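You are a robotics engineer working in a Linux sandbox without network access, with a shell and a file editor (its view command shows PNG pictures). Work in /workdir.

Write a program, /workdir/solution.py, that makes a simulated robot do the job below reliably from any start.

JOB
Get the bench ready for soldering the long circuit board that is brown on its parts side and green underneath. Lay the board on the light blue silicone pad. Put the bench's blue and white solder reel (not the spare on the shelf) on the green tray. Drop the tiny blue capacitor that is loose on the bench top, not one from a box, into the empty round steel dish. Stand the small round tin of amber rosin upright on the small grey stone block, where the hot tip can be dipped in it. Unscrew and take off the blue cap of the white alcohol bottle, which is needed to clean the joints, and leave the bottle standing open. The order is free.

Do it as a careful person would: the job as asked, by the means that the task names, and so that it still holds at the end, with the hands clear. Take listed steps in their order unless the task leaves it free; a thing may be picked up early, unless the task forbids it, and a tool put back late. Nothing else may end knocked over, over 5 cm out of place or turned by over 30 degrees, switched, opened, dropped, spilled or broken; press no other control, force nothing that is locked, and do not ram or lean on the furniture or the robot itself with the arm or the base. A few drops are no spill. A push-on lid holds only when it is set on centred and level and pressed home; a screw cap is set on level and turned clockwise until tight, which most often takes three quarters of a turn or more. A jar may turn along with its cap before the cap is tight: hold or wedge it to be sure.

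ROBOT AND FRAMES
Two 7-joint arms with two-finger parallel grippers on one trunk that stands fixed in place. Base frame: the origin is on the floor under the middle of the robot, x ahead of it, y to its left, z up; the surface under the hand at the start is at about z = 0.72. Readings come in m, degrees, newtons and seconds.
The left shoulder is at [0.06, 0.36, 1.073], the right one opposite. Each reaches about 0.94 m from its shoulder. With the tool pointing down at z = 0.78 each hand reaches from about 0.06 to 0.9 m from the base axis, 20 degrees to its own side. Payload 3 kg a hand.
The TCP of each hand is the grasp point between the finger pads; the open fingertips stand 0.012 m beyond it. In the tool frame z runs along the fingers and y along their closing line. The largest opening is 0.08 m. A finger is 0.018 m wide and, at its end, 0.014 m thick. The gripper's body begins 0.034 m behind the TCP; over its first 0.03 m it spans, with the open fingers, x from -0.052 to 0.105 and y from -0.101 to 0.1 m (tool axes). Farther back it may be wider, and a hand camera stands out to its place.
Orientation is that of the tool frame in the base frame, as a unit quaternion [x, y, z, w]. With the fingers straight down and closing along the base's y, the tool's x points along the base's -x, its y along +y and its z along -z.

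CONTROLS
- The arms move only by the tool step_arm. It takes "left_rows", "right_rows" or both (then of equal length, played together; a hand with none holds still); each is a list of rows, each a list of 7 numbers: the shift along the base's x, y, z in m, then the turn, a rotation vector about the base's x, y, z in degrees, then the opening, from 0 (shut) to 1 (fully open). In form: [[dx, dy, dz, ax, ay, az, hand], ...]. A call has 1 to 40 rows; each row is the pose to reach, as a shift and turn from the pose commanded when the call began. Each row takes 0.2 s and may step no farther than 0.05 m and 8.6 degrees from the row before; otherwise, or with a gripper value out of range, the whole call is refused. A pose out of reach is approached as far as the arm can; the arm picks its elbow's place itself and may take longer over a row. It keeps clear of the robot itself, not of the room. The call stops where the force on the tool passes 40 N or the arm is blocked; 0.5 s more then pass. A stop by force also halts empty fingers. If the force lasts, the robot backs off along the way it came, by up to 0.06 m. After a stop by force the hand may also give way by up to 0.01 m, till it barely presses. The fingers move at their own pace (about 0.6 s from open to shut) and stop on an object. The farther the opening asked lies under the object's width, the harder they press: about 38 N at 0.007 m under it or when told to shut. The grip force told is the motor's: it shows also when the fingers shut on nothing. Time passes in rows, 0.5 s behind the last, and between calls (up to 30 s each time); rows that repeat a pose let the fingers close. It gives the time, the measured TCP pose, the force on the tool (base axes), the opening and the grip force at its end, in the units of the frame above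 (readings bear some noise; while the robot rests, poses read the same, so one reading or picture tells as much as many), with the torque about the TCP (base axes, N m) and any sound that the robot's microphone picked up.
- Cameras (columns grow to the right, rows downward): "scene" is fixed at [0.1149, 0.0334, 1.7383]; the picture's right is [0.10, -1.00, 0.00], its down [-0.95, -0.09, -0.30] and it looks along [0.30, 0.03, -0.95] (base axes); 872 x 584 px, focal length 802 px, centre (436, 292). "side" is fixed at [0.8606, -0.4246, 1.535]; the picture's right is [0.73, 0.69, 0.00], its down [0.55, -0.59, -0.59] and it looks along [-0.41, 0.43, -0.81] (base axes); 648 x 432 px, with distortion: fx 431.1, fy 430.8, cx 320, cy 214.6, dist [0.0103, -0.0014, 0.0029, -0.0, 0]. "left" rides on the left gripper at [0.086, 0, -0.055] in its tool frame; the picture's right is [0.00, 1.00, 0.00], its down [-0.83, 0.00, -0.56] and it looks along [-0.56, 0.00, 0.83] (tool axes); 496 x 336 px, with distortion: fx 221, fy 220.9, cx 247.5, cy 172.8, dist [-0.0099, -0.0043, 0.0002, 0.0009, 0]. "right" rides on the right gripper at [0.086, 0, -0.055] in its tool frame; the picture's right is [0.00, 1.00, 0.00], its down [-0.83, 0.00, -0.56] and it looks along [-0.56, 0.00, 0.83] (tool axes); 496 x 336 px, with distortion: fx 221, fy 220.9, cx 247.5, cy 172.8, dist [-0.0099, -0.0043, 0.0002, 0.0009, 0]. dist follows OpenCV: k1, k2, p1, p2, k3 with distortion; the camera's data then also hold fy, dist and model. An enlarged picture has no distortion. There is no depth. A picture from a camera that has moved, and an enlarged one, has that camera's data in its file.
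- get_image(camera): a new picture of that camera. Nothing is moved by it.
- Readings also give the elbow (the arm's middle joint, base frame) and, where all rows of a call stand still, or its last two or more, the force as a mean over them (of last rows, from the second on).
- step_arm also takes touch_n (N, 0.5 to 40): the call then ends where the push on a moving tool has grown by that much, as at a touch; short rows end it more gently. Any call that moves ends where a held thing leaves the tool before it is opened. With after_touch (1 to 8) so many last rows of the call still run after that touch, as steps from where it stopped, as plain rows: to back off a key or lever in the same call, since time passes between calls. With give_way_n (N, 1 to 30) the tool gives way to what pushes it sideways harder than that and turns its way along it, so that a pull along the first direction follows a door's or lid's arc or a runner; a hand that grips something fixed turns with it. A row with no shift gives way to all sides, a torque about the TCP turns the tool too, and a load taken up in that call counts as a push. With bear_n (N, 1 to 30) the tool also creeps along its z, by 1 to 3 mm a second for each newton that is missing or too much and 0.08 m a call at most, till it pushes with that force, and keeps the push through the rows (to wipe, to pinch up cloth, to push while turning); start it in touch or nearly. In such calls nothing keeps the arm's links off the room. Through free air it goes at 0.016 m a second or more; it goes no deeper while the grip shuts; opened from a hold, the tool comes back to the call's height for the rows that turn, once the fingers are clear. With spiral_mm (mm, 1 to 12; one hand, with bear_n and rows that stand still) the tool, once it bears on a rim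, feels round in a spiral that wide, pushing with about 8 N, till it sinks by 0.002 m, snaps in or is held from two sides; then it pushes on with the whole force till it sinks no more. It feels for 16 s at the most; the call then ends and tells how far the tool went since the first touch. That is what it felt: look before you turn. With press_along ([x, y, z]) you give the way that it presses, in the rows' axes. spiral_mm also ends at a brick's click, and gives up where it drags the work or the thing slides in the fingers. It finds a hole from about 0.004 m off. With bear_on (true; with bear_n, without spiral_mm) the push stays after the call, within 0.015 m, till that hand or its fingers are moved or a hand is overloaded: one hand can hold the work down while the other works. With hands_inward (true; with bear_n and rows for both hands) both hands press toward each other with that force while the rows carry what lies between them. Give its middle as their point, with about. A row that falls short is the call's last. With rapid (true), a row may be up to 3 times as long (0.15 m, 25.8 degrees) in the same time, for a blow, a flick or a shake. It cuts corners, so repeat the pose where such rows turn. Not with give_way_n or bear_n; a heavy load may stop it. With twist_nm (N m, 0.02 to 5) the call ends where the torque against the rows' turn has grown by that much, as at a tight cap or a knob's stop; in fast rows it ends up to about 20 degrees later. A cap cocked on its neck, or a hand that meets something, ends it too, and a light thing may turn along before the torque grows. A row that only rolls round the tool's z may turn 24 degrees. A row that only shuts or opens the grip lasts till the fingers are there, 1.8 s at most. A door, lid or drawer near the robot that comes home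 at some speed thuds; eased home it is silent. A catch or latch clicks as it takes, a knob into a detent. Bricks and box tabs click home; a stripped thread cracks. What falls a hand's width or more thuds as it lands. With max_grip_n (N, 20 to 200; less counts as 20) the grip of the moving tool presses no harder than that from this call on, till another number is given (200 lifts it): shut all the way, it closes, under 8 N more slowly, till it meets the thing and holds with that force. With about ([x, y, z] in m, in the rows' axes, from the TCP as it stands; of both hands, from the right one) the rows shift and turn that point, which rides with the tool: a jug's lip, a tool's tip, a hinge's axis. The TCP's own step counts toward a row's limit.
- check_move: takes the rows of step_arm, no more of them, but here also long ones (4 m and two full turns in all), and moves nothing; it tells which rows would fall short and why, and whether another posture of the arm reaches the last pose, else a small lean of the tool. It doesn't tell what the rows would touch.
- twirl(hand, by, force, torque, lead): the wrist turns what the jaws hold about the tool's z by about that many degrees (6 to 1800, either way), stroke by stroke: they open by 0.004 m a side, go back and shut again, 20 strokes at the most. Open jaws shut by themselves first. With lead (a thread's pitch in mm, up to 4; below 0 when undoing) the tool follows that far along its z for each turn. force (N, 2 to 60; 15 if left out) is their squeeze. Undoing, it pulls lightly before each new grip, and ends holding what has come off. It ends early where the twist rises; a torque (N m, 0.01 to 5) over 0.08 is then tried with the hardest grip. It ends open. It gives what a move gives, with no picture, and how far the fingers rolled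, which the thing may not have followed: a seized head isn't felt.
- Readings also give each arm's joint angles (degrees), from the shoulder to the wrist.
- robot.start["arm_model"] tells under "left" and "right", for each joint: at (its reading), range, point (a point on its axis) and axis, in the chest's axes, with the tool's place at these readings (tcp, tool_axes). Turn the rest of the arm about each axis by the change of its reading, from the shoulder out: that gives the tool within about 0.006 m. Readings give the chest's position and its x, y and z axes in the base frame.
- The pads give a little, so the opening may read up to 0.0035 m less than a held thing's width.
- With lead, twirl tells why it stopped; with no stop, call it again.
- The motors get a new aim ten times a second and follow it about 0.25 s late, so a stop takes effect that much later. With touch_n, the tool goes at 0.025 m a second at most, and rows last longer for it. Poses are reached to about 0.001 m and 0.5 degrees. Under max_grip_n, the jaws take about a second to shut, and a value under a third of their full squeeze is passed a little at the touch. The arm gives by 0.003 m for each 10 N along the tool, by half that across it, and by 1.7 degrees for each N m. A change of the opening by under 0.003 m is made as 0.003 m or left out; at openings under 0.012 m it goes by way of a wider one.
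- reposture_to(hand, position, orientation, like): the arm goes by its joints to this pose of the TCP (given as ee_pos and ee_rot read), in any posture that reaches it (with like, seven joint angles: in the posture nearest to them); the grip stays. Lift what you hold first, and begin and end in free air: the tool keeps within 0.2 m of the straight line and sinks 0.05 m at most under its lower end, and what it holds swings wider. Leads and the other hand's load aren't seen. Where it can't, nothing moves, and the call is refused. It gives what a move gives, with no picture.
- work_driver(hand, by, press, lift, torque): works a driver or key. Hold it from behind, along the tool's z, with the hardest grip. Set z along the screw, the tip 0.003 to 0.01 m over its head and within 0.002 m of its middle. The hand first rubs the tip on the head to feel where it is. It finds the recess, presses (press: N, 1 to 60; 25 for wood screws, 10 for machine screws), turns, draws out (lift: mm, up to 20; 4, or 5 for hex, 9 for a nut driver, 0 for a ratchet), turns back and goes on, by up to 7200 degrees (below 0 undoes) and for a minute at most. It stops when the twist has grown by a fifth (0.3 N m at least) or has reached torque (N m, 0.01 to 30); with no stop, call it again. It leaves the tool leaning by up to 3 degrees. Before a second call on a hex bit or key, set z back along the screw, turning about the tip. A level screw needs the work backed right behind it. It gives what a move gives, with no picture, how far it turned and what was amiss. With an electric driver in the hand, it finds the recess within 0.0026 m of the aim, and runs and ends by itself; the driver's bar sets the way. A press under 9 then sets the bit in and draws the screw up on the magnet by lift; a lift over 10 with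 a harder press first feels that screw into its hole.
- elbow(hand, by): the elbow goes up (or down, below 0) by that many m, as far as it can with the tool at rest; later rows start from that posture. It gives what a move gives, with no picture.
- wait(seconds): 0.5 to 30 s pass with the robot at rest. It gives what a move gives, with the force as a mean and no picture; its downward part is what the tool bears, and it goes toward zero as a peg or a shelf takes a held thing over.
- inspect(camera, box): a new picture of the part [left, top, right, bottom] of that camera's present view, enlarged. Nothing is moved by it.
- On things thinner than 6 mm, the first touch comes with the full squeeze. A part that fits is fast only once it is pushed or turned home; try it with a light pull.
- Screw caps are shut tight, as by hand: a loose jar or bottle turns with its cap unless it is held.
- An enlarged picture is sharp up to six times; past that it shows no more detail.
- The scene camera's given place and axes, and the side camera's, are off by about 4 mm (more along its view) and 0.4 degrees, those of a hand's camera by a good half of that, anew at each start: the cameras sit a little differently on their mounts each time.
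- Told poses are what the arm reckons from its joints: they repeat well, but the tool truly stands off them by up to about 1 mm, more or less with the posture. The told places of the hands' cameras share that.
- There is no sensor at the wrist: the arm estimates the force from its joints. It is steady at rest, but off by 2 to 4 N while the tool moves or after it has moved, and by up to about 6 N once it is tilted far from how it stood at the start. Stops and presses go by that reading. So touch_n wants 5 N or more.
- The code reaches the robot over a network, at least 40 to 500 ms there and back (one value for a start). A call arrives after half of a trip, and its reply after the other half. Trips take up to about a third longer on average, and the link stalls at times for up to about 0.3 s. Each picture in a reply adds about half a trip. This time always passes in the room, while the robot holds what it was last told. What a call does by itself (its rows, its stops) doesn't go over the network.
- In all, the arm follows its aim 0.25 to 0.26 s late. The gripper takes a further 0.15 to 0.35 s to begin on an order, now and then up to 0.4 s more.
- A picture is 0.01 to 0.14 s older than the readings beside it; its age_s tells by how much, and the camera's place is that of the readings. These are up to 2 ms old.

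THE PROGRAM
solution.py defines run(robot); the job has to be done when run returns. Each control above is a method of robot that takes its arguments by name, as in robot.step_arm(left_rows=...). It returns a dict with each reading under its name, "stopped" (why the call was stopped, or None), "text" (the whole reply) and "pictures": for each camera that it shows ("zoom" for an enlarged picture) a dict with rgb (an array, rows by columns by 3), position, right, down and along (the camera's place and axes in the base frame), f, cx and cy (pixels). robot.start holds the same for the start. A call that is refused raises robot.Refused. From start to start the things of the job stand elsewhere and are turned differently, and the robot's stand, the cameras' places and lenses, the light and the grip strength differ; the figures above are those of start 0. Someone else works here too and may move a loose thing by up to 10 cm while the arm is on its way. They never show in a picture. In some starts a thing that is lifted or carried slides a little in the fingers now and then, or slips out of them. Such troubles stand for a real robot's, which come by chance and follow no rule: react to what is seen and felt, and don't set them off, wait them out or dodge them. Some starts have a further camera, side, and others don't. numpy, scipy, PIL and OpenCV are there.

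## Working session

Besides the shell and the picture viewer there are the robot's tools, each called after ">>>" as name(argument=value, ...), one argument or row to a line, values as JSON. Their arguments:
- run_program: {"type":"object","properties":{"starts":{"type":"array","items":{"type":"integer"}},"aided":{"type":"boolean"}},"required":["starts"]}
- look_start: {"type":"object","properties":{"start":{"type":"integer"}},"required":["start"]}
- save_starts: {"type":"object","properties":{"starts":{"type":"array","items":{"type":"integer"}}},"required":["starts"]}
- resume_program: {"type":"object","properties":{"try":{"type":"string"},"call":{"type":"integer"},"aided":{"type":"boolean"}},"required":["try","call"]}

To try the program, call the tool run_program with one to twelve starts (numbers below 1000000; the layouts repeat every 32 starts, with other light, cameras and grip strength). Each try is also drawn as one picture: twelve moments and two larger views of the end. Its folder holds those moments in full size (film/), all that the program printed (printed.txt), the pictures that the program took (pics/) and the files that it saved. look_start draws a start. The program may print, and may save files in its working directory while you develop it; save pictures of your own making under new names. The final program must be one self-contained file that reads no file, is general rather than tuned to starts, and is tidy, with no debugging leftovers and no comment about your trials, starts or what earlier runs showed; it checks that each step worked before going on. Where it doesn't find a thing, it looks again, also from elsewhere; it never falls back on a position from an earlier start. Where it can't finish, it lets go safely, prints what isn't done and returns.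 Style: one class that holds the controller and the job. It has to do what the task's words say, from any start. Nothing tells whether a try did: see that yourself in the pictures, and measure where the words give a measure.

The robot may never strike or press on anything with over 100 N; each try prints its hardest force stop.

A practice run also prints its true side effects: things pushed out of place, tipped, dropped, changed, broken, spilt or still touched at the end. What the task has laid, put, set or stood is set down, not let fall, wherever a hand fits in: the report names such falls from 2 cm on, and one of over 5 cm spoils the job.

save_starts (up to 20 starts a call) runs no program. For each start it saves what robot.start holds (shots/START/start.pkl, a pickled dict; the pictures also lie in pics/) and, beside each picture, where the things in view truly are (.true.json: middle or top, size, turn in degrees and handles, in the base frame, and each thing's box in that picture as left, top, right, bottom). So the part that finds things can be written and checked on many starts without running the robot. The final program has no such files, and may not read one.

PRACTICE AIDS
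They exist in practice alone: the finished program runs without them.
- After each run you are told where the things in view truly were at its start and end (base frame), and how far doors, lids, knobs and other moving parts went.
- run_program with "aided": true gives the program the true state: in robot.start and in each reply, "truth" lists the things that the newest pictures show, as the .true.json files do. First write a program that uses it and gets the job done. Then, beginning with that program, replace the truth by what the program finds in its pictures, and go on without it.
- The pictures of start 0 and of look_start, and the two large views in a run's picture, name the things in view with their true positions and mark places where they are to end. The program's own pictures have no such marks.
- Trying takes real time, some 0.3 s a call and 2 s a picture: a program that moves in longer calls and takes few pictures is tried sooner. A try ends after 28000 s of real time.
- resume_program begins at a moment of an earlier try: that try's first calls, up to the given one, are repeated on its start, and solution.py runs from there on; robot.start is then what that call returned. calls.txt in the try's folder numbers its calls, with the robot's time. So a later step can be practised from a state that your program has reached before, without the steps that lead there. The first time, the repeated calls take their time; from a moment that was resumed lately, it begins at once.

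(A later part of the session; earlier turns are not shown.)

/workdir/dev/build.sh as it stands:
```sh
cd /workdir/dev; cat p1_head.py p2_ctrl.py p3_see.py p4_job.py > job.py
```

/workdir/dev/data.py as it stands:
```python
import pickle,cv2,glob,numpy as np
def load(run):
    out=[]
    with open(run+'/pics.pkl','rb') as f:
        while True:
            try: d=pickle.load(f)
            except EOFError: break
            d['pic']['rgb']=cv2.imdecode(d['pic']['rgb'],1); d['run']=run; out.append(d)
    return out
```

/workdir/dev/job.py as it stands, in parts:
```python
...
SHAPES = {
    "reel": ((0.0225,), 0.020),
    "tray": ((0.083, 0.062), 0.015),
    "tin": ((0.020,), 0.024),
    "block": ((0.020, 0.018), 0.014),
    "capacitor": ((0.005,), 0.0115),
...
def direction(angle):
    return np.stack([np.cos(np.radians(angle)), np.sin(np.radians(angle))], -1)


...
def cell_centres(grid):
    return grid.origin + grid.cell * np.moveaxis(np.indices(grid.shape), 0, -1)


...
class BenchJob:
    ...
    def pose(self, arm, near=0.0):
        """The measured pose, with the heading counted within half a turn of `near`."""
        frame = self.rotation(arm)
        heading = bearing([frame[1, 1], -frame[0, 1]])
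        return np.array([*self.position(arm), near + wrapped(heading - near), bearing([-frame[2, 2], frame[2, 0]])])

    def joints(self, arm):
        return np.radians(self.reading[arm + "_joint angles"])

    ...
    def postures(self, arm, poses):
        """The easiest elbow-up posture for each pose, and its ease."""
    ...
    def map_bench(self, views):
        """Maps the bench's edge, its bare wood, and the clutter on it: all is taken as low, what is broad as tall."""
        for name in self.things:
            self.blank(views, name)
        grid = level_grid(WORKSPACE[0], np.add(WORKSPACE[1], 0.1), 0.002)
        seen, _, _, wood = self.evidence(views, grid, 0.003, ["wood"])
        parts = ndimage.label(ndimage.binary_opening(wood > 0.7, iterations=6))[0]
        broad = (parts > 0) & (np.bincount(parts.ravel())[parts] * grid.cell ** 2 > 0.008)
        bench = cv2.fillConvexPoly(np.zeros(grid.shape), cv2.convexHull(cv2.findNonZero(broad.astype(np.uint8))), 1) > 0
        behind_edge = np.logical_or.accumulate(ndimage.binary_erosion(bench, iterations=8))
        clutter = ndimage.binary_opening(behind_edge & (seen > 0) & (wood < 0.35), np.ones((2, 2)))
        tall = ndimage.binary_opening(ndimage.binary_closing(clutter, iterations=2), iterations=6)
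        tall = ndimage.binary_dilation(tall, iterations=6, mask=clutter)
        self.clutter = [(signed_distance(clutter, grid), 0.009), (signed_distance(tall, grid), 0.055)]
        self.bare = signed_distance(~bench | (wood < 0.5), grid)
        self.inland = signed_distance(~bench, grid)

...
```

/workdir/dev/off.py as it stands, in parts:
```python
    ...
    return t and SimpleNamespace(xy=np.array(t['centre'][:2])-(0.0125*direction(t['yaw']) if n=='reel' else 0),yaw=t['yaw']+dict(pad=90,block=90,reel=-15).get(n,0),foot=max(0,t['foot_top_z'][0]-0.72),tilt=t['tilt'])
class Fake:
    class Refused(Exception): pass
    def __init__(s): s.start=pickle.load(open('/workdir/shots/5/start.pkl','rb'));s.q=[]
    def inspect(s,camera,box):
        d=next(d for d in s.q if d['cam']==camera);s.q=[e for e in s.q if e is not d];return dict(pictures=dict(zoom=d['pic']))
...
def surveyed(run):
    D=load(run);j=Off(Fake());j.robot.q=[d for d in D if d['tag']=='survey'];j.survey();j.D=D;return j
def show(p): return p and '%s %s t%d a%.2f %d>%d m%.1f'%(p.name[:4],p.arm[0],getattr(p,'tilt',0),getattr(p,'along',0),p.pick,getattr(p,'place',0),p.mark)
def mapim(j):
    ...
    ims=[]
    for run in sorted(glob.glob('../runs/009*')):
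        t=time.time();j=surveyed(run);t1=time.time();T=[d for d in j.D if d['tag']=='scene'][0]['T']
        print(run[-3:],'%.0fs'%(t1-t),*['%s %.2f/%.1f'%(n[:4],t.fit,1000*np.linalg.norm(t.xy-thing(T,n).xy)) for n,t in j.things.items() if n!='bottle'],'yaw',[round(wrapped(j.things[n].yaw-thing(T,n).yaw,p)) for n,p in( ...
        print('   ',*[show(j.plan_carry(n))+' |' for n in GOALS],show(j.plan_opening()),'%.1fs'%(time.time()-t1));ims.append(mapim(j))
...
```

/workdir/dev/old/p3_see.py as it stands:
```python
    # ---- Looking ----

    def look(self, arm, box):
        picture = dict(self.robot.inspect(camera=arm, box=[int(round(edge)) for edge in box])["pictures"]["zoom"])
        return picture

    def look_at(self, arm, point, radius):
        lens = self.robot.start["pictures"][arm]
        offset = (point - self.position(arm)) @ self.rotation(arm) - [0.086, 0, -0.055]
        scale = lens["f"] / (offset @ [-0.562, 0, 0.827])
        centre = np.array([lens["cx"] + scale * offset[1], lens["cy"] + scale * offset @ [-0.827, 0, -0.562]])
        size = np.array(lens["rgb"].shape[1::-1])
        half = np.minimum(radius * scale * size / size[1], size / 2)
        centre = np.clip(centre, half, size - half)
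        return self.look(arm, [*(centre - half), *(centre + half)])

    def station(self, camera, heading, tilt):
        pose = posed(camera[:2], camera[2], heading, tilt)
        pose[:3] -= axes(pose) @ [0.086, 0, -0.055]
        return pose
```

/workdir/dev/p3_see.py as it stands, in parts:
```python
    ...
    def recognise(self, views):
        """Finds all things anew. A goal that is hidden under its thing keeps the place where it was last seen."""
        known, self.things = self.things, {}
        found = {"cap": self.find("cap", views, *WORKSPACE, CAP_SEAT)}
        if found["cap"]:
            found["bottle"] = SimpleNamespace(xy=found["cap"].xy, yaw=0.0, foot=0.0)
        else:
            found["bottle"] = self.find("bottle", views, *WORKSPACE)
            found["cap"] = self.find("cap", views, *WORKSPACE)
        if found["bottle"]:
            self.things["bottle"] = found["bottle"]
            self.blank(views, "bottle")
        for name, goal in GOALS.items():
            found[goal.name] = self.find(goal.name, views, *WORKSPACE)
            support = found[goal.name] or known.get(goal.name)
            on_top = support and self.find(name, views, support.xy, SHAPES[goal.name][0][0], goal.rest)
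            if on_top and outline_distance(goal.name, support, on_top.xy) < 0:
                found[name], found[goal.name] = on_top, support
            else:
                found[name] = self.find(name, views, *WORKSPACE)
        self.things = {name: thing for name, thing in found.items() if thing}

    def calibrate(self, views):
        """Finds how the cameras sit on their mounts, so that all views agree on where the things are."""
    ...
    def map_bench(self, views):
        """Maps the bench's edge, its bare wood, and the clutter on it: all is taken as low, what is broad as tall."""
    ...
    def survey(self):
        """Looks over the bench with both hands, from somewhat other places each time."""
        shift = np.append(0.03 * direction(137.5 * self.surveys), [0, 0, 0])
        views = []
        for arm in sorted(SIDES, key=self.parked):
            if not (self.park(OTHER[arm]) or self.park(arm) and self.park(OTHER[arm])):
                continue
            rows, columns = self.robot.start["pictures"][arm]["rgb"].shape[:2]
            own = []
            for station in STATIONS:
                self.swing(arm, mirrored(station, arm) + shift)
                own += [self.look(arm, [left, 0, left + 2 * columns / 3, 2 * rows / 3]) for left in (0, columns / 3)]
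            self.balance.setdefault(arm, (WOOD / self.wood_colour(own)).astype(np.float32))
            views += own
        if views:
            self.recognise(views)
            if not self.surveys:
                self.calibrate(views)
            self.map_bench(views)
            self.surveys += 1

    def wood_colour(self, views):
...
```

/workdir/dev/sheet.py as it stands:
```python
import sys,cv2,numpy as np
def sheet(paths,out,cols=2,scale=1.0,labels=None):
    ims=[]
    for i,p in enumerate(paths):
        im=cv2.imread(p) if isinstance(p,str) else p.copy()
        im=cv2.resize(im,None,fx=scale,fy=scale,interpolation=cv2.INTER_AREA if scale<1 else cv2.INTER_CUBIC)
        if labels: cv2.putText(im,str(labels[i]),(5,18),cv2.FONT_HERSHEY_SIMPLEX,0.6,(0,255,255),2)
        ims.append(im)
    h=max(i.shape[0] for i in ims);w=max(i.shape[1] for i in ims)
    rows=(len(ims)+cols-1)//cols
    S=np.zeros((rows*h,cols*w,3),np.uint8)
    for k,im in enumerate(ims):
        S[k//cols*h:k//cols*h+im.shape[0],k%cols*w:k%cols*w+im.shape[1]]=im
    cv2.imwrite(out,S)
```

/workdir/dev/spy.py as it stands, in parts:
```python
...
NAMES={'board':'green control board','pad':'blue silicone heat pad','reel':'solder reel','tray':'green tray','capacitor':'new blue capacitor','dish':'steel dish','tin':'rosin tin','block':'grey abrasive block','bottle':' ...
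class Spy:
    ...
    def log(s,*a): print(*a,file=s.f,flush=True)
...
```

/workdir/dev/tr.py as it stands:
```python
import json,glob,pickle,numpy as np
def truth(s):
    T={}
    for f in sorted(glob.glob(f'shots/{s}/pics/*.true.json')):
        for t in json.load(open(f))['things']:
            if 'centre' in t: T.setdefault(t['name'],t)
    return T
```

```bash
cd /workdir/dev && python3 - <<'E'
s=open('p3_see.py').read()
s=s.replace("""            self.recognise(views)
            if not self.surveys:
                self.calibrate(views)
            self.map_bench(views)""","""            if not self.surveys:
                self.recognise(views)
                self.calibrate(views)
            self.recognise(views)
            self.map_bench(views)""")
s=s.replace("""        known, self.things = self.things, {}
""","""        known, self.things = self.things, {}
        for view in views:
            view.clear[:] = 1
""")
open('p3_see.py','w').write(s)
E
sh build.sh && python3 off.py
```

```text
102 11s cap 0.90/0.5 tray 0.75/1.7 reel 0.93/1.0 bloc 0.90/1.8 tin 0.76/0.7 dish 0.67/1.7 capa 0.63/1.0 pad 0.91/0.6 boar 0.66/1.0 yaw [12, 0, -1]
    reel l t0 a0.00 13>14 m-0.2 | tin r t0 a0.00 60>45 m-0.2 | capa l t42 a0.00 75>14 m-1.3 | boar r t0 a0.00 34>22 m-0.2 | cap l t0 a0.00 90>0 m-1.0 1.9s
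103 11s cap 0.81/0.8 tray 0.75/1.7 reel 0.94/1.7 bloc 0.88/0.7 tin 0.79/0.8 dish 0.77/1.2 capa 0.86/0.7 pad 0.92/1.0 boar 0.59/0.5 yaw [13, 0, 0]
    reel r t0 a0.00 96>90 m-1.1 | tin r t0 a0.00 -180>-225 m-0.3 | capa l t0 a0.00 -15>-15 m-0.3 | boar l t0 a0.00 317>279 m-0.7 | cap l t0 a0.00 165>0 m-0.7 2.0s
105 12s cap 0.89/0.5 tray 0.76/1.0 reel 0.91/1.3 bloc 0.89/2.3 tin 0.75/1.8 dish 0.78/1.2 capa 0.73/1.1 pad 0.89/1.4 boar 0.70/1.0 yaw [17, 0, 0]
    reel r t0 a0.00 -5>-29 m-0.7 | tin r t0 a0.00 90>90 m-0.6 | capa l t0 a0.00 -15>-14 m-0.5 | boar r t0 a0.02 175>105 m-1.1 | cap r t0 a0.00 -105>0 m-1.9 2.1s
106 11s cap 0.79/2.2 tray 0.75/0.7 reel 0.89/2.3 bloc 0.88/0.9 tin 0.69/1.4 dish 0.72/2.2 capa 0.82/0.7 pad 0.91/0.3 boar 0.65/1.3 yaw [12, 0, -1]
    reel l t0 a0.00 -91>-105 m-0.8 | tin r t15 a0.00 -180>-150 m-1.6 | capa r t0 a0.00 165>104 m-0.2 | boar r t0 a0.00 102>-18 m-2.3 | cap r t0 a0.00 -105>0 m-1.4 3.8s
108 12s cap 0.87/0.7 tray 0.72/0.7 reel 0.94/1.6 bloc 0.89/0.8 tin 0.85/0.2 dish 0.85/0.3 capa 0.71/1.6 pad 0.91/0.6 boar 0.71/1.0 yaw [10, 0, 0]
    reel r t35 a0.00 127>0 m-3.5 | tin r t0 a0.00 30>14 m-0.0 | capa r t15 a0.00 105>195 m-0.9 | boar l t0 a0.04 265>283 m-2.8 | cap l t0 a0.00 45>0 m-2.9 4.5s
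109 11s cap 0.84/0.9 tray 0.71/1.5 reel 0.90/0.7 bloc 0.89/0.4 tin 0.72/2.2 dish 0.82/1.2 capa 0.76/1.1 pad 0.92/1.0 boar 0.64/0.9 yaw [7, 0, 1]
    reel l t15 a0.00 -158>-209 m-0.8 | tin r t15 a0.00 -90>-59 m-1.2 | capa r t15 a0.00 60>209 m-0.9 | boar l t0 a0.00 312>224 m-0.1 | cap l t0 a0.00 -180>0 m-0.6 3.2s
110 12s cap 0.84/0.6 tray 0.76/1.1 reel 0.91/1.5 bloc 0.87/0.9 tin 0.84/1.0 dish 0.75/0.0 capa 0.79/1.1 pad 0.93/0.9 boar 0.74/0.7 yaw [4, 0, 0]
    reel l t0 a0.00 -125>-150 m-0.7 | tin r t0 a0.00 0>-15 m-0.3 | capa l t25 a0.00 -15>-29 m-0.8 | boar r t0 a0.00 95>3 m-1.4 | cap l t0 a0.00 105>0 m-4.0 2.7s
111 11s cap 0.93/0.5 tray 0.68/1.9 reel 0.84/1.5 bloc 0.85/1.6 tin 0.70/0.3 dish 0.83/0.9 capa 0.68/2.1 pad 0.93/1.4 boar 0.69/1.0 yaw [13, 0, 1]
    reel r t15 a0.00 55>45 m-0.6 | tin r t50 a0.00 -180>-435 m-3.8 | capa l t15 a0.00 -105>-15 m-1.2 | boar l t0 a0.00 309>281 m-0.4 | cap l t0 a0.00 165>0 m-1.0 2.5s
112 11s cap 0.78/0.5 tray 0.70/1.0 reel 0.86/1.6 bloc 0.86/1.3 tin 0.83/0.2 dish 0.85/0.9 capa 0.90/1.0 pad 0.94/0.5 boar 0.67/0.3 yaw [16, 0, 1]
    reel l t0 a0.00 315>300 m-0.3 | tin r t0 a0.00 15>-14 m-0.4 | capa r t0 a0.00 -165>-149 m-0.3 | boar r t0 a-0.02 57>-20 m-1.6 | cap l t0 a0.00 150>0 m-9.3 2.0s
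113 11s cap 0.47/2.2 tray 0.74/1.3 reel 0.89/1.7 bloc 0.47/2.2 tin 0.73/0.8 dish 0.70/1.1 capa 0.78/1.1 pad 0.92/1.8 boar 0.65/0.4 yaw [18, 0, 1]
    reel l t0 a0.00 -114>-119 m-0.4 | tin r t35 a0.00 -165>-179 m-8.9 | capa r t0 a0.00 15>0 m-0.4 | boar r t0 a0.00 88>-5 m-0.4 | cap l t0 a0.00 -180>0 m-0.5 1.7s
```

View /workdir/view/a.png

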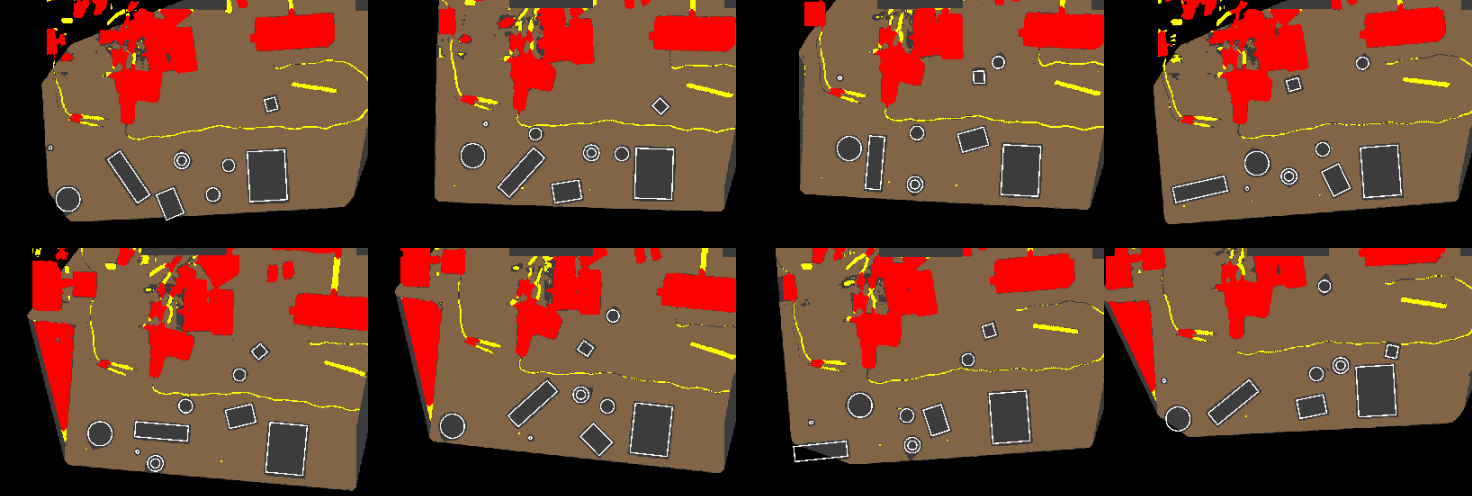

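```bash
cd /workdir/dev && python3 - <<'E'
s=open('p3_see.py').read()
old=s[s.index("        broad = (parts > 0)"):s.index("        clutter = ndimage.binary_opening(")]
new='''        broad = (parts > 0) & (np.bincount(parts.ravel())[parts] * grid.cell ** 2 > 0.008)
        front = cv2.findNonZero((broad & (cell_centres(grid)[..., 0] < 0.7)).astype(np.uint8))
        bench = np.logical_or.accumulate(cv2.fillConvexPoly(np.zeros(grid.shape), cv2.convexHull(front), 1) > 0)
        behind_edge = ndimage.binary_erosion(bench, iterations=8)
'''
s=s.replace(old,new)
open('p3_see.py','w').write(s)
E
cat > aided.py <<'E'
"""practice wrapper round the finished job: only logs"""
from job import *
from spy import *
def show(p): return p and '%s %s t%d a%.2f %d>%d m%.1f'%(p.name[:4],p.arm[0],getattr(p,'tilt',0),getattr(p,'along',0),p.pick,getattr(p,'place',0),p.mark)
class Logged(BenchJob):
    def say(s,*a):
        s.robot.log('##',*a);print(s.robot.n,*a)
    def err(s,n,t):
        T=s.robot.T.get(NAMES[n])
        if not t: return 'none'
        if not T: return '%.2f@%.3f,%.3f'%(getattr(t,'fit',0),*t.xy)
        xy=np.array(T['centre'][:2])-(0.0125*direction(T['yaw']) if n=='reel' else 0)
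        return '%.2f/%.1f'%(getattr(t,'fit',0),1000*np.linalg.norm(t.xy-xy))
    def survey(s):
        s.robot.tag='survey%d'%s.surveys;super().survey()
        s.robot.log('## SURVEY',*['%s%s %s'%(n[:4],'^'*bool(t.foot),s.err(n,t)) for n,t in s.things.items()])
        low=['%s %.2f'%(n,t.fit) for n,t in s.things.items() if getattr(t,'fit',1)<0.45];miss=[n for n in SHAPES if n not in s.things]
        print(s.robot.n,'survey',*low,*(['MISSING']+miss if miss else []))
    def find(s,name,views,centre,half,foot=0.0,least=0.25):
        s.lastfind=super().find(name,views,centre,half,foot,least);return s.lastfind
    def confirm(s,arm,n,*a,**k):
        s.robot.tag='sight '+n;old=s.things[n];ok=super().confirm(arm,n,*a,**k);f=s.lastfind
        (s.robot.log if ok and f and f.fit>0.2 else s.say)('## CONFIRM',n,ok,s.err(n,f),'moved %.1f'%(1000*np.linalg.norm(f.xy-old.xy)) if f else '');return ok
    def swing(s,arm,pose,joints=None):
        if joints is None: joints=s.postures(arm,pose[None])[0][0]
        ok=super().swing(arm,pose,joints);d=np.degrees(np.abs(s.joints(arm)-joints).max())
        if not ok or d>25: (s.robot.log if ok else s.say)('SWING',ok,np.degrees(joints).round(),round(d))
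        return ok
    def sweep(s,arm,joints):
        ok=super().sweep(arm,joints);s.say('sweep',arm,ok);return ok
    def carry(s,p):
        s.say('PLAN',show(p));ok=super().carry(p)
        if not ok: s.say('FAILED')
        return ok
    def open_bottle(s,p):
        s.say('PLAN',show(p));ok=super().open_bottle(p)
        if not ok: s.say('FAILED')
        return ok
def run(robot):
    t=time.time();j=Logged(Spy(robot));j.run();print('real %.0f s, clock %.0f'%(time.time()-t,j.reading['clock']))
E
sh build.sh; python3 -c "import aided"
```

```text
(no output)
```

>>> run_program(
  starts=[5,102,108,113],
  aided=true,
)

```text
start 5: the program ran to its end; ended at 402 s after 218 calls; force stops 0; side effects: none; picture: runs/010_start5/film.png
truly, at the start (base frame, m): green control board middle [0.468, 0.202, 0.728], turned -85.0 degrees; blue silicone heat pad middle [0.396, -0.018, 0.724], turned -170.0 degrees; solder reel middle [0.505, 0.05, 0.73], turned -72.0 degrees; green tray top [0.483, -0.218, 0.722], turned 5.0 degrees; new blue capacitor middle [0.41, 0.331, 0.726], turned 160.0 degrees; steel dish middle [0.49, 0.358, 0.736], turned 114.0 degrees; rosin tin middle [0.77, 0.09, 0.732], turned -124.0 degrees; grey abrasive block middle [0.687, -0.148, 0.727], turned -126.0 degrees; alcohol bottle middle [0.37, 0.161, 0.781], turned -100.0 degrees; alcohol bottle cap middle [0.37, 0.161, 0.838], turned -100.0 degrees; black test probe middle [0.64, 0.392, 0.725], turned -101.0 degrees; red test probe middle [0.66, 0.373, 0.725], turned -94.0 degrees; green tray middle [0.483, -0.218, 0.727], turned 5.0 degrees; gun trigger middle [0.713, 0.278, 0.746], slid to -0.0 (shut 0.0, open 0.005); bulged capacitor middle [0.465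, 0.165, 0.728], turned -85.0 degrees; soldering gun middle [0.724, 0.268, 0.746], turned 83.0 degrees
truly, at the end (base frame, m): green control board middle [0.396, -0.016, 0.736], turned -81.0 degrees; blue silicone heat pad middle [0.396, -0.018, 0.724], turned -170.0 degrees; solder reel middle [0.484, -0.227, 0.732], turned -87.0 degrees; green tray top [0.483, -0.218, 0.722], turned 5.0 degrees; new blue capacitor middle [0.463, 0.441, 0.73], turned 175.0 degrees; steel dish middle [0.463, 0.442, 0.736], turned 115.0 degrees; rosin tin middle [0.688, -0.147, 0.746], turned -169.0 degrees; grey abrasive block middle [0.687, -0.148, 0.727], turned -126.0 degrees; alcohol bottle middle [0.37, 0.161, 0.781], turned -99.0 degrees
truly, parts that move: gun trigger slides from 0 (shut) to 5 (open) mm: -0 at the start, -0 to -0 on the way, -0 at the end; tweezers leg turns from 0 (shut) to 3 (open) degrees: -0 at the start, -0 to -0 on the way, -0 at the end
26 survey
26 PLAN reel l t0 a0.00 -59>-75 m-0.2
44 PLAN capa l t15 a0.00 0>0 m-1.5
56 ## CONFIRM dish False none 
56 FAILED
87 survey
87 PLAN capa l t0 a0.00 -90>-75 m-1.1
105 PLAN tin l t42 a0.00 -135>-180 m-1.8
123 PLAN boar r t0 a0.04 94>99 m-1.9
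144 PLAN cap r t0 a0.00 -135>0 m-6.0
217 survey
The bench is ready.
real 488 s, clock 402

start 102: the program ran to its end; ended at 351 s after 176 calls; force stops 0; side effects: none; picture: runs/010_start102/film.png
truly, at the start (base frame, m): green control board middle [0.441, 0.184, 0.728], turned -146.0 degrees; blue silicone heat pad middle [0.353, 0.046, 0.724], turned 113.0 degrees; solder reel middle [0.374, -0.103, 0.73], turned -149.0 degrees; green tray top [0.447, -0.279, 0.722], turned 3.0 degrees; new blue capacitor middle [0.54, 0.444, 0.726], turned -82.0 degrees; steel dish middle [0.367, 0.388, 0.736], turned -95.0 degrees; rosin tin middle [0.481, -0.149, 0.732], turned -65.0 degrees; grey abrasive block middle [0.685, -0.292, 0.727], turned -77.0 degrees; alcohol bottle middle [0.497, 0.007, 0.781], turned -174.0 degrees; alcohol bottle cap middle [0.497, 0.007, 0.838], turned -174.0 degrees; black test probe middle [0.622, 0.327, 0.725], turned -103.0 degrees; red test probe middle [0.641, 0.307, 0.725], turned -96.0 degrees; green tray middle [0.447, -0.279, 0.727], turned 3.0 degrees; gun trigger middle [0.691, 0.211, 0.746], slid to -0.0 (shut 0.0, open 0.005); bulged capacitor middle [0.408, 0.169, 0.728], turned -146.0 degrees; soldering gun middle [0.702, 0.2, 0.746], turned 82.0 degrees
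truly, at the end (base frame, m): green control board middle [0.354, 0.046, 0.736], turned -158.0 degrees; blue silicone heat pad middle [0.353, 0.047, 0.724], turned 113.0 degrees; solder reel middle [0.435, -0.286, 0.732], turned -147.0 degrees; green tray top [0.447, -0.279, 0.722], turned 3.0 degrees; new blue capacitor middle [0.37, 0.385, 0.73], turned -142.0 degrees; steel dish middle [0.37, 0.386, 0.736], turned -96.0 degrees; rosin tin middle [0.685, -0.292, 0.746], turned -80.0 degrees; grey abrasive block middle [0.685, -0.292, 0.727], turned -77.0 degrees; alcohol bottle middle [0.497, 0.007, 0.781], turned -174.0 degrees
truly, parts that move: gun trigger slides from 0 (shut) to 5 (open) mm: -0 at the start, -0 to -0 on the way, -0 at the end; right crocodile clip turns from 0 (shut) to 24 (open) degrees: -0 at the start, -0 to -0 on the way, -0 at the end; right clip arm turns from 0 (shut) to 60 (open) degrees: -0 at the start, -0 to -0 on the way, -0 at the end; long-nose pliers handle turns from 0 (shut) to 38 (open) degrees: -0 at the start, -0 to -0 on the way, -0 at the end; small pliers handle turns from 0 (shut) to 38 (open) degrees: -0 at the start, -0 to -0 on the way, -0 at the end; red socket switch turns from -12 (shut) to 12 (open) degrees: 12 at the start, 12 to 12 on the way, 12 at the end
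26 survey
26 PLAN boar r t0 a0.00 214>202 m-0.2
45 PLAN tin r t0 a0.00 105>90 m-0.2
63 PLAN reel l t0 a0.00 -2>0 m-0.2
82 PLAN capa l t42 a0.00 75>0 m-1.3
101 PLAN cap r t0 a0.00 -105>0 m-0.7
175 survey
The bench is ready.
real 426 s, clock 351

start 108: the program ran to its end; ended at 376 s after 176 calls; force stops 0; side effects: none; picture: runs/010_start108/film.png
truly, at the start (base frame, m): green control board middle [0.42, 0.075, 0.728], turned -95.0 degrees; blue silicone heat pad middle [0.471, -0.189, 0.724], turned 14.0 degrees; solder reel middle [0.503, 0.005, 0.73], turned 103.0 degrees; green tray top [0.362, -0.341, 0.722], turned -5.0 degrees; new blue capacitor middle [0.354, 0.154, 0.726], turned 31.0 degrees; steel dish middle [0.413, 0.28, 0.736], turned -177.0 degrees; rosin tin middle [0.609, -0.185, 0.732], turned -9.0 degrees; grey abrasive block middle [0.687, -0.252, 0.727], turned -141.0 degrees; alcohol bottle middle [0.315, 0.096, 0.781], turned 129.0 degrees; black test probe middle [0.623, 0.233, 0.725], turned -111.0 degrees; red test probe middle [0.639, 0.211, 0.725], turned -104.0 degrees; gun trigger middle [0.675, 0.108, 0.746], slid to -0.0 (shut 0.0, open 0.005); soldering gun cord middle [0.587, -0.4, 0.725]; soldering gun middle [0.684, 0.096, 0.746], turned 73.0 degrees; soldering gun plug middle [0.818, -0.413, 0.757], turned -95.0 degrees; alcohol bottle cap middle [0.315, 0.096, 0.838], turned 129.0 degrees
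truly, at the end (base frame, m): green control board middle [0.47, -0.187, 0.736], turned -77.0 degrees; blue silicone heat pad middle [0.471, -0.189, 0.724], turned 14.0 degrees; solder reel middle [0.375, -0.346, 0.732], turned -25.0 degrees; green tray top [0.362, -0.341, 0.722], turned -5.0 degrees; new blue capacitor middle [0.412, 0.279, 0.73], turned 92.0 degrees; steel dish middle [0.413, 0.28, 0.736], turned -177.0 degrees; rosin tin middle [0.686, -0.252, 0.746], turned -25.0 degrees; grey abrasive block middle [0.687, -0.252, 0.727], turned -141.0 degrees; alcohol bottle middle [0.314, 0.096, 0.781], turned 128.0 degrees
truly, parts that move: gun trigger slides from 0 (shut) to 5 (open) mm: -0 at the start, -0 to -0 on the way, -0 at the end; right crocodile clip turns from 0 (shut) to 24 (open) degrees: -0 at the start, -0 to -0 on the way, -0 at the end; left crocodile clip turns from 0 (shut) to 24 (open) degrees: -0 at the start, -0 to -0 on the way, -0 at the end; right clip arm turns from 0 (shut) to 60 (open) degrees: -0 at the start, -0 to -0 on the way, -0 at the end; left clip arm turns from 0 (shut) to 60 (open) degrees: -0 at the start, -0 to -0 on the way, -0 at the end; tweezers leg turns from 0 (shut) to 3 (open) degrees: -0 at the start, -0 to -0 on the way, -0 at the end; red socket switch turns from -12 (shut) to 12 (open) degrees: 12 at the start, 12 to 12 on the way, 12 at the end
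26 survey
26 PLAN tin r t0 a0.00 15>0 m-0.0
43 PLAN capa r t15 a0.00 105>165 m-0.9
61 PLAN boar l t0 a0.04 265>283 m-2.8
82 PLAN reel r t42 a0.00 128>0 m-3.1
101 PLAN cap l t0 a0.00 45>0 m-2.6
175 survey
The bench is ready.
real 461 s, clock 375

start 113: the program ran to its end; ended at 399 s after 245 calls; force stops 0; side effects: rosin tin tipped; picture: runs/010_start113/film.png
truly, at the start (base frame, m): green control board middle [0.336, 0.195, 0.728], turned 88.0 degrees; blue silicone heat pad middle [0.395, -0.047, 0.724], turned -96.0 degrees; solder reel middle [0.425, -0.15, 0.73], turned 62.0 degrees; green tray top [0.48, -0.284, 0.722], turned 6.0 degrees; new blue capacitor middle [0.401, 0.321, 0.726], turned 35.0 degrees; steel dish middle [0.529, 0.181, 0.736], turned -173.0 degrees; rosin tin middle [0.83, -0.084, 0.732], turned 7.0 degrees; grey abrasive block middle [0.921, -0.191, 0.727], turned 52.0 degrees; alcohol bottle middle [0.555, -0.033, 0.781], turned 167.0 degrees; alcohol bottle cap middle [0.555, -0.033, 0.838], turned 167.0 degrees; gun trigger middle [0.698, 0.218, 0.746], slid to -0.0 (shut 0.0, open 0.005); soldering gun middle [0.71, 0.208, 0.746], turned 85.0 degrees; red test probe middle [0.643, 0.312, 0.725], turned -93.0 degrees; black test probe middle [0.623, 0.33, 0.725], turned -100.0 degrees; green tray middle [0.48, -0.284, 0.727], turned 6.0 degrees; soldering gun cord middle [0.711, -0.298, 0.725]
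truly, at the end (base frame, m): green control board middle [0.393, -0.044, 0.736], turned -5.0 degrees; blue silicone heat pad middle [0.395, -0.047, 0.724], turned -96.0 degrees; solder reel middle [0.487, -0.273, 0.732], turned 58.0 degrees; green tray top [0.48, -0.284, 0.722], turned 6.0 degrees; new blue capacitor middle [0.528, 0.183, 0.73], turned 21.0 degrees; steel dish middle [0.529, 0.181, 0.736], turned -173.0 degrees; rosin tin middle [0.866, -0.215, 0.74], turned -103.0 degrees; grey abrasive block middle [0.921, -0.191, 0.727], turned 52.0 degrees; alcohol bottle middle [0.555, -0.033, 0.781], turned 168.0 degrees
truly, parts that move: gun trigger slides from 0 (shut) to 5 (open) mm: -0 at the start, -0 to -0 on the way, -0 at the end; long-nose pliers handle turns from 0 (shut) to 38 (open) degrees: -0 at the start, -0 to -0 on the way, -0 at the end; right crocodile clip turns from 0 (shut) to 24 (open) degrees: -0 at the start, -0 to -0 on the way, -0 at the end; right clip arm turns from 0 (shut) to 60 (open) degrees: -0 at the start, -0 to -0 on the way, -0 at the end; tweezers leg turns from 0 (shut) to 3 (open) degrees: -0 at the start, -0 to -0 on the way, -0 at the end; red socket switch turns from -12 (shut) to 12 (open) degrees: 12 at the start, 12 to 12 on the way, 12 at the end
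26 survey
26 PLAN reel l t0 a0.00 -115>-119 m-0.4
44 PLAN boar r t0 a0.00 88>-5 m-0.4
65 PLAN capa r t0 a0.00 0>-15 m-0.4
83 PLAN tin r t35 a0.00 -165>-180 m-8.9
94 FAILED
121 survey MISSING tin
121 PLAN cap r t0 a0.00 -105>0 m-0.6
194 survey bottle 0.44 capacitor 0.41 MISSING tin
219 survey capacitor 0.44 MISSING tin
244 survey MISSING tin
Not done: the tin is not seen at the block
real 464 s, clock 399
```

```bash
cd /workdir && dev/lg runs/010_start113 230 | awk '/PLAN tin/,/survey1/' | head -50; echo; dev/lg runs/010_start102 200 | awk '/PLAN capa/,/PLAN cap r/'
```

```text
## PLAN tin r t35 a0.00 -165>-180 m-8.9
84 150 r 6 [0.5276,0.1822,1.0001] F [0.5,-0.7,1.0] w 0.0554 0 q 52 34 -4 80 2 66 63
85 156 repo r 0 [0.778,-0.0985,1.0002] F [0.2,0.1,0.8] w 0.0554 0 q 20 30 -0 101 -10 15 -166
86 158 r 6 [0.7767,-0.098,0.8546] F [0.6,-0.3,1.1] w 0.0554 0 q 23 45 -4 99 -11 1 -163
87 160 r 6 [0.7769,-0.098,0.8082] F [-0.4,-0.9,2.1] w 0.0554 0 q 23 51 -5 96 -12 -2 -161
88 inspect right sight tin 2.37 times
## CONFIRM tin True 0.88/1.8 moved 1.7
89 164 r 8 [0.8238,-0.0879,0.7688] F [-1.0,0.0,1.9] w 0.0554 0 q 21 63 -3 78 -9 3 -165
90 inspect right sight tin 1.76 times
## CONFIRM tin True 0.39/2.5 moved 1.7
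91 168 r 16 [0.8236,-0.0868,0.7388] F [0.3,-1.9,2.1] w 0.0554 0 q 21 68 -3 75 -10 2 -164
92 169 r 3 [0.8237,-0.0869,0.7389] F [0.5,-1.9,2.1] w 0.0386 44 q 21 68 -3 75 -10 2 -164
93 171 r 5 [0.8237,-0.087,0.7686] F [0.7,0.2,0.0] w 0.0386 43 q 21 64 -3 78 -10 3 -164
      * rosin tin [0.831,-0.085,0.758] 6.0 1
94 173 r 9 [0.8863,-0.1888,0.7921] F [-1.8,-1.5,0.7] w 0.0274 0 q 18 67 -9 68 -5 12 -158 stopped in row 8 (right hand): the held thing left the tool; the commanded pose is now the measured one
      * rosin tin [0.88,-0.197,0.742] -61.0 74
## FAILED
95 176 r 7 [0.8304,-0.164,0.7692] F [-0.7,-0.2,2.4] w 0.0 30 q 25 62 -14 83 -7 3 -151
      * rosin tin [0.866,-0.215,0.74] -103.0 90
96 178 r 7 [0.8302,-0.1643,1.0002] F [0.1,-1.2,0.6] w 0.0 31 q 24 36 -12 91 -8 20 -156
97 181 repo r 0 [0.577,-0.2701,1.1405] F [-0.9,-0.3,1.4] w 0.0 31 q 15 -6 -5 116 -1 70 -80
98 inspect right survey1 1.42 times

## PLAN capa l t42 a0.00 75>0 m-1.3
83 168 l 6 [0.4442,-0.2785,0.9998] F [-0.6,0.2,2.6] w 0.0242 0 q 58 41 2 69 -1 70 60
84 172 repo l 0 [0.5563,0.5071,0.9999] F [-1.6,-0.1,-0.1] w 0.0242 0 q -28 16 1 109 30 86 37
85 174 l 6 [0.5569,0.5069,0.8548] F [-1.3,0.8,1.7] w 0.0242 0 q -27 29 1 112 32 72 30
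86 177 l 7 [0.5567,0.5069,0.8] F [0.2,0.2,-0.4] w 0.0242 0 q -27 36 1 111 32 68 27
87 inspect left sight capacitor 3.62 times
## CONFIRM capacitor True 0.78/0.5 moved 1.0
88 181 l 8 [0.5419,0.4511,0.7667] F [-0.5,1.5,1.2] w 0.0242 0 q -24 36 4 118 36 60 26
89 inspect left sight capacitor 2.76 times
## CONFIRM capacitor True 0.76/0.7 moved 0.5
90 185 l 16 [0.542,0.4508,0.7375] F [-0.5,1.1,1.3] w 0.0242 0 q -24 40 4 116 37 58 25
91 187 l 3 [0.5419,0.4508,0.7376] F [-0.5,1.1,1.3] w 0.0083 34 q -24 40 4 116 37 58 25
92 188 l 5 [0.5418,0.4507,0.7671] F [-0.7,0.0,0.0] w 0.0083 34 q -24 36 3 118 36 60 26
      * new blue capacitor [0.54,0.444,0.755] -82.0 0
93 192 l 13 [0.4061,0.387,0.7777] F [-0.3,1.5,1.3] w 0.0083 34 q -10 26 6 134 -6 62 1
      * new blue capacitor [0.399,0.387,0.766] -157.0 0
94 inspect left sight dish 1.30 times
## CONFIRM dish True 0.56/1.7 moved 1.3
95 194 l 5 [0.3745,0.3859,0.7605] F [1.7,-0.1,-0.4] w 0.0083 34 q -10 25 6 140 -6 57 1
      * new blue capacitor [0.368,0.386,0.749] -157.0 0
96 197 l 14 [0.3757,0.3862,0.7474] F [-0.4,-1.1,0.7] w 0.0083 34 q -10 28 5 139 -6 55 1 TOUCH row 9 
      * new blue capacitor [0.369,0.386,0.736] -157.0 0
97 198 l 7 [0.3747,0.3863,0.7467] F [0.6,0.5,0.6] w 0.0083 34 q -10 28 5 139 -6 55 1 TOUCH row 3 
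98 200 l 3 [0.3749,0.3864,0.7485] F [-0.2,1.4,7.3] w 0.0182 0 q -10 27 5 139 -6 55 1
      * new blue capacitor [0.37,0.385,0.73] -142.0 0
      * steel dish [0.37,0.386,0.736] -96.0 0
99 202 l 4 [0.3743,0.3863,0.7817] F [0.6,0.5,-1.0] w 0.0182 0 q -10 22 6 140 -5 60 1
100 203 l 4 [0.4315,0.3866,0.8054] F [-0.5,1.4,-0.3] w 0.0182 0 q -9 24 6 130 -5 68 0
101 inspect left sight capacitor 3.67 times
## CONFIRM capacitor True 0.82/1.1 moved 3.6
## PLAN cap r t0 a0.00 -105>0 m-0.7
```

View /workdir/runs/010_start113/film.png

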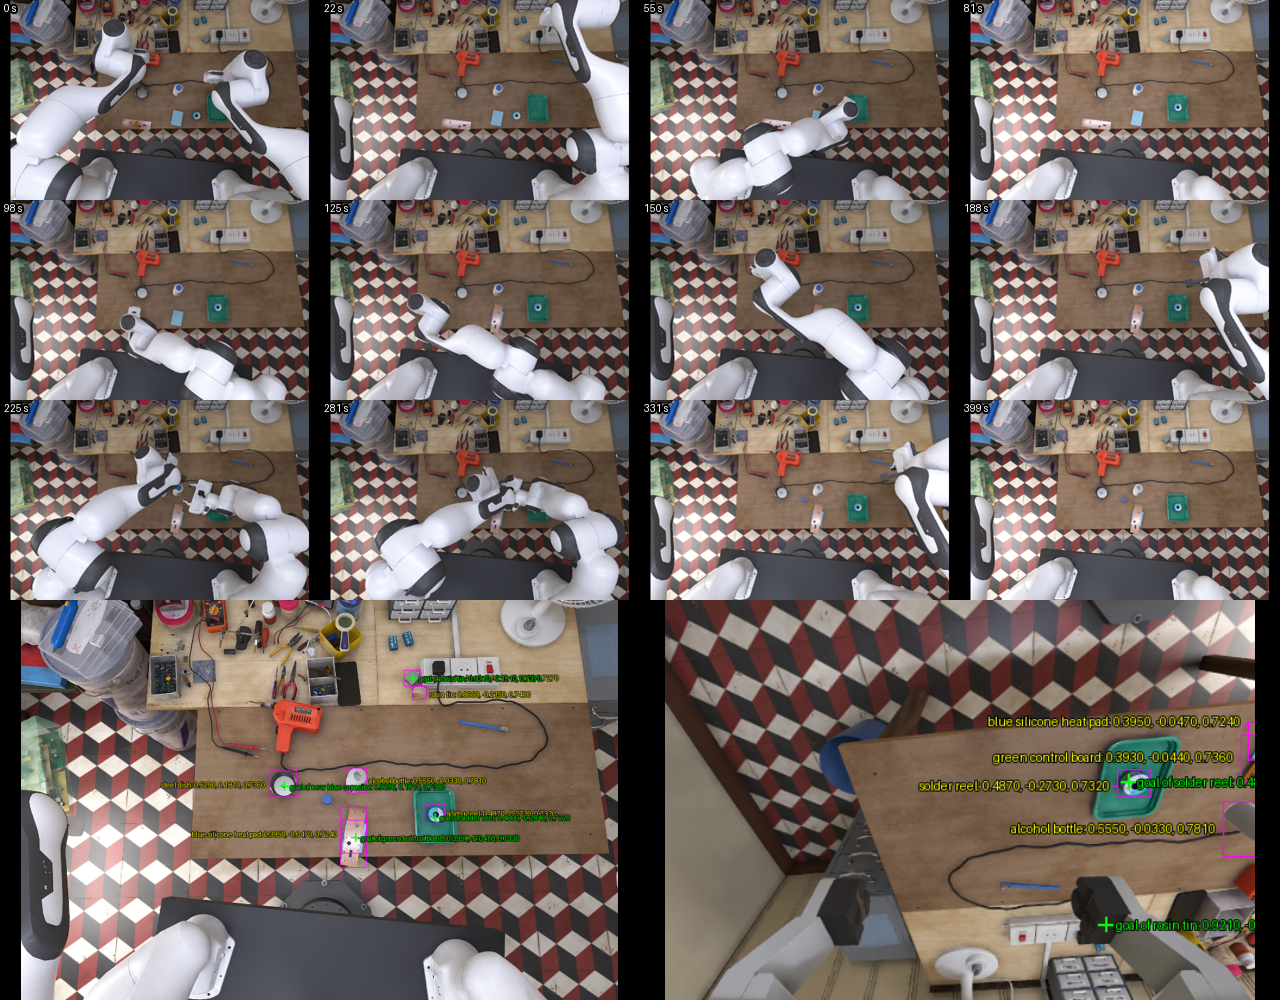

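```bash
cd /workdir/dev && python3 - <<'E'
s=open('off.py').read()
s=s.replace("j.robot.q=[d for d in D if d['tag']=='survey'];j.survey()","j.robot.q=[d for d in D if d['tag'].startswith('survey')];j.survey()")
s=s.replace("for run in sorted(glob.glob('../runs/009*')):","for run in sys.argv[1:]:")
s=s.replace("T=[d for d in j.D if d['tag']=='scene'][0]['T']","T=[d for d in j.D if d['tag']=='survey0'][-1]['T']")
open('off.py','w').write(s)
E
python3 off.py ../runs/010_* && grep -h "SURVEY" ../runs/010_*/log.txt && python3 - <<'E'
from data import *
from sheet import sheet
D=load('../runs/010_start113')
sheet([d['pic']['rgb'][...,::-1] for d in D if d['tag']=='survey2'],'../view/b.png',4,0.8)
E
```

```text
102 13s cap 0.78/1.1 tray 0.76/0.5 reel 0.81/2.1 bloc 0.90/1.8 tin 0.76/0.9 dish 0.76/1.4 capa 0.56/1.5 pad 0.88/0.6 boar 0.60/1.0 yaw [12, 0, -1]
    reel l t0 a0.00 12>15 m-0.2 | tin r t0 a0.00 60>45 m-0.2 | capa l t42 a0.00 75>0 m-1.3 | boar r t0 a0.00 34>22 m-0.2 | cap l t0 a0.00 90>0 m-1.0 2.0sTraceback (most recent call last):
  File "/workdir/dev/off.py", line 31, in <module>
    print(run[-3:],'%.0fs'%(t1-t),*['%s %.2f/%.1f'%(n[:4],t.fit,1000*np.linalg.norm(t.xy-thing(T,n).xy)) for n,t in j.things.items() if n!='bottle'],'yaw',[round(wrapped(j.things[n].yaw-thing(T,n).yaw,p)) for n,p in(('reel',360),('board',180),('pad',180))])
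                                                                                         ^^^^^^^^^^^^^
AttributeError: 'NoneType' object has no attribute 'xy'
```

```bash
cd /workdir/dev && sed -i "s#f'shots/#f'/workdir/shots/#" tr.py && python3 - <<'E'
s=open('off.py').read()
s=s.replace("T=[d for d in j.D if d['tag']=='survey0'][-1]['T']","T=start_truth(run)")
s=s.replace("class Fake:","""def start_truth(run):
    from tr import truth;from spy import NAMES
    T=truth(int(run.split('start')[-1])%32);return {a:T.get(b) for a,b in NAMES.items()}
class Fake:""")
s=s.replace("for n,t in j.things.items() if n!='bottle']","for n,t in j.things.items() if n!='bottle' and T[n]]")
s=s.replace("('pad',180))])","('pad',180)) if T[n]])")
open('off.py','w').write(s)
E
python3 off.py ../runs/010_* ; grep -h "SURVEY" ../runs/010_*/log.txt && python3 - <<'E'
from data import *
from sheet import sheet
D=load('../runs/010_start113')
sheet([d['pic']['rgb'][...,::-1] for d in D if d['tag']=='survey2'],'../view/b.png',4,0.8)
E
```

```text
102 13s cap 0.78/1.1 tray 0.76/0.5 reel 0.81/2.1 bloc 0.90/1.8 tin 0.76/0.9 dish 0.76/1.4 capa 0.56/1.5 pad 0.88/0.6 boar 0.60/1.0 yaw [12, 0, -1]
    reel l t0 a0.00 12>15 m-0.2 | tin r t0 a0.00 60>45 m-0.2 | capa l t42 a0.00 75>0 m-1.3 | boar r t0 a0.00 34>22 m-0.2 | cap l t0 a0.00 90>0 m-1.0 1.9s
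108 13s cap 0.84/0.4 reel 0.88/1.6 bloc 0.89/0.5 tin 0.79/1.3 dish 0.82/0.3 capa 0.78/1.1 pad 0.93/0.6 boar 0.75/1.0 yaw [10, 0, 0]
    reel r t35 a0.00 128>0 m-3.5 | tin r t0 a0.00 30>15 m-0.0 | capa r t15 a0.00 105>165 m-0.9 | boar l t0 a0.04 265>283 m-2.8 | cap l t0 a0.00 45>0 m-2.9 4.2s
113 12s cap 0.79/1.8 tray 0.76/1.3 reel 0.90/1.7 bloc 0.54/1.6 tin 0.74/0.2 dish 0.72/1.1 pad 0.90/1.8 boar 0.74/0.7 yaw [18, 0, 1]
    reel l t0 a0.00 -115>-119 m-0.4 | tin r t35 a0.00 -165>-179 m-8.9 | capa r t0 a0.00 0>-15 m-0.4 | boar r t0 a0.00 88>-5 m-0.4 | cap l t0 a0.00 -180>0 m-0.5 1.7s
rt5 13s cap 0.81/0.9 tray 0.72/1.2 reel 0.82/0.7 bloc 0.85/1.8 tin 0.76/1.9 dish 0.81/0.9 capa 0.80/1.6 pad 0.91/1.3 boar 0.58/0.1 yaw [12, 0, 0]
    reel l t0 a0.00 -59>-75 m-0.2 | tin l t42 a0.00 -135>-180 m-1.9 | capa l t15 a0.00 0>0 m-1.5 | boar r t0 a0.04 94>99 m-1.9 | cap r t0 a0.00 -105>0 m-2.9 4.9s
## SURVEY cap^ 0.78/1.1 bott 0.00/1.1 tray 0.76/0.5 reel 0.81/2.1 bloc 0.90/1.8 tin 0.76/0.9 dish 0.76/1.4 capa 0.56/1.5 pad 0.88/0.6 boar 0.60/1.0
## SURVEY cap 0.66/0.4 bott 0.46/3.9 tray 0.70/0.5 reel^ 0.84/0.5 bloc 0.67/1.0 tin^ 0.81/1.1 dish 0.82/0.9 capa^ 0.53/2.0 pad 0.85/0.6 boar^ 0.72/0.6
## SURVEY cap^ 0.84/0.4 bott 0.00/0.4 tray 0.75@0.364,-0.341 reel 0.88/1.6 bloc 0.89/0.5 tin 0.79/1.3 dish 0.82/0.3 capa 0.78/1.1 pad 0.93/0.6 boar 0.75/1.0
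## SURVEY cap 0.84/0.7 bott 0.66/1.8 tray 0.69/0.7 reel^ 0.75/1.8 bloc 0.86/1.0 tin^ 0.83/0.0 dish 0.81/0.3 capa^ 0.56/1.0 pad 0.80/1.9 boar^ 0.69/0.3
## SURVEY cap^ 0.79/1.8 bott 0.00/1.8 tray 0.76/1.3 reel 0.90/1.7 bloc 0.54/1.6 tin 0.74/0.2 dish 0.72/1.1 capa 0.81/1.0 pad 0.90/1.8 boar 0.74/0.7
## SURVEY cap^ 0.76/1.1 bott 0.00/1.1 tray 0.68/1.3 reel^ 0.91/1.1 bloc 0.50/1.6 dish 0.69/1.9 capa^ 0.50/0.8 pad 0.92/3.3 boar^ 0.69/1.5
## SURVEY cap 0.79/1.0 bott 0.44/3.4 tray 0.66/0.0 reel^ 0.89/0.8 bloc 0.50/2.2 dish 0.72/1.9 capa^ 0.41/0.7 pad 0.92/3.3 boar^ 0.69/1.5
## SURVEY cap 0.72/1.0 bott 0.52/2.9 tray 0.69/1.3 reel^ 0.88/1.1 bloc 0.51/1.6 dish 0.70/1.1 capa^ 0.44/0.6 pad 0.92/3.3 boar^ 0.73/1.5
## SURVEY cap 0.81/1.0 bott 0.47/3.9 tray 0.65/0.0 reel^ 0.85/0.8 bloc 0.47/1.1 dish 0.70/1.9 capa^ 0.53/0.8 pad 0.92/3.3 boar^ 0.64/1.5
## SURVEY cap^ 0.81/0.9 bott 0.00/0.9 tray 0.72/1.2 reel 0.82/0.7 bloc 0.85/1.8 tin 0.76/1.9 dish 0.81/0.9 capa 0.80/1.6 pad 0.91/1.3 boar 0.58/0.1
## SURVEY cap^ 0.85/0.9 bott 0.00/0.9 tray 0.61/1.2 reel^ 0.69/1.1 bloc 0.87/1.0 tin 0.77/1.2 dish 0.82/1.2 capa 0.86/0.7 pad 0.89/1.3 boar 0.55/0.1
## SURVEY cap 0.89/0.6 bott 0.68/1.4 tray 0.58/1.2 reel^ 0.64/1.1 bloc 0.47/1.1 tin^ 0.81/0.5 dish 0.86/1.2 capa^ 0.68/2.3 pad 0.70/1.8 boar^ 0.71/0.8
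```

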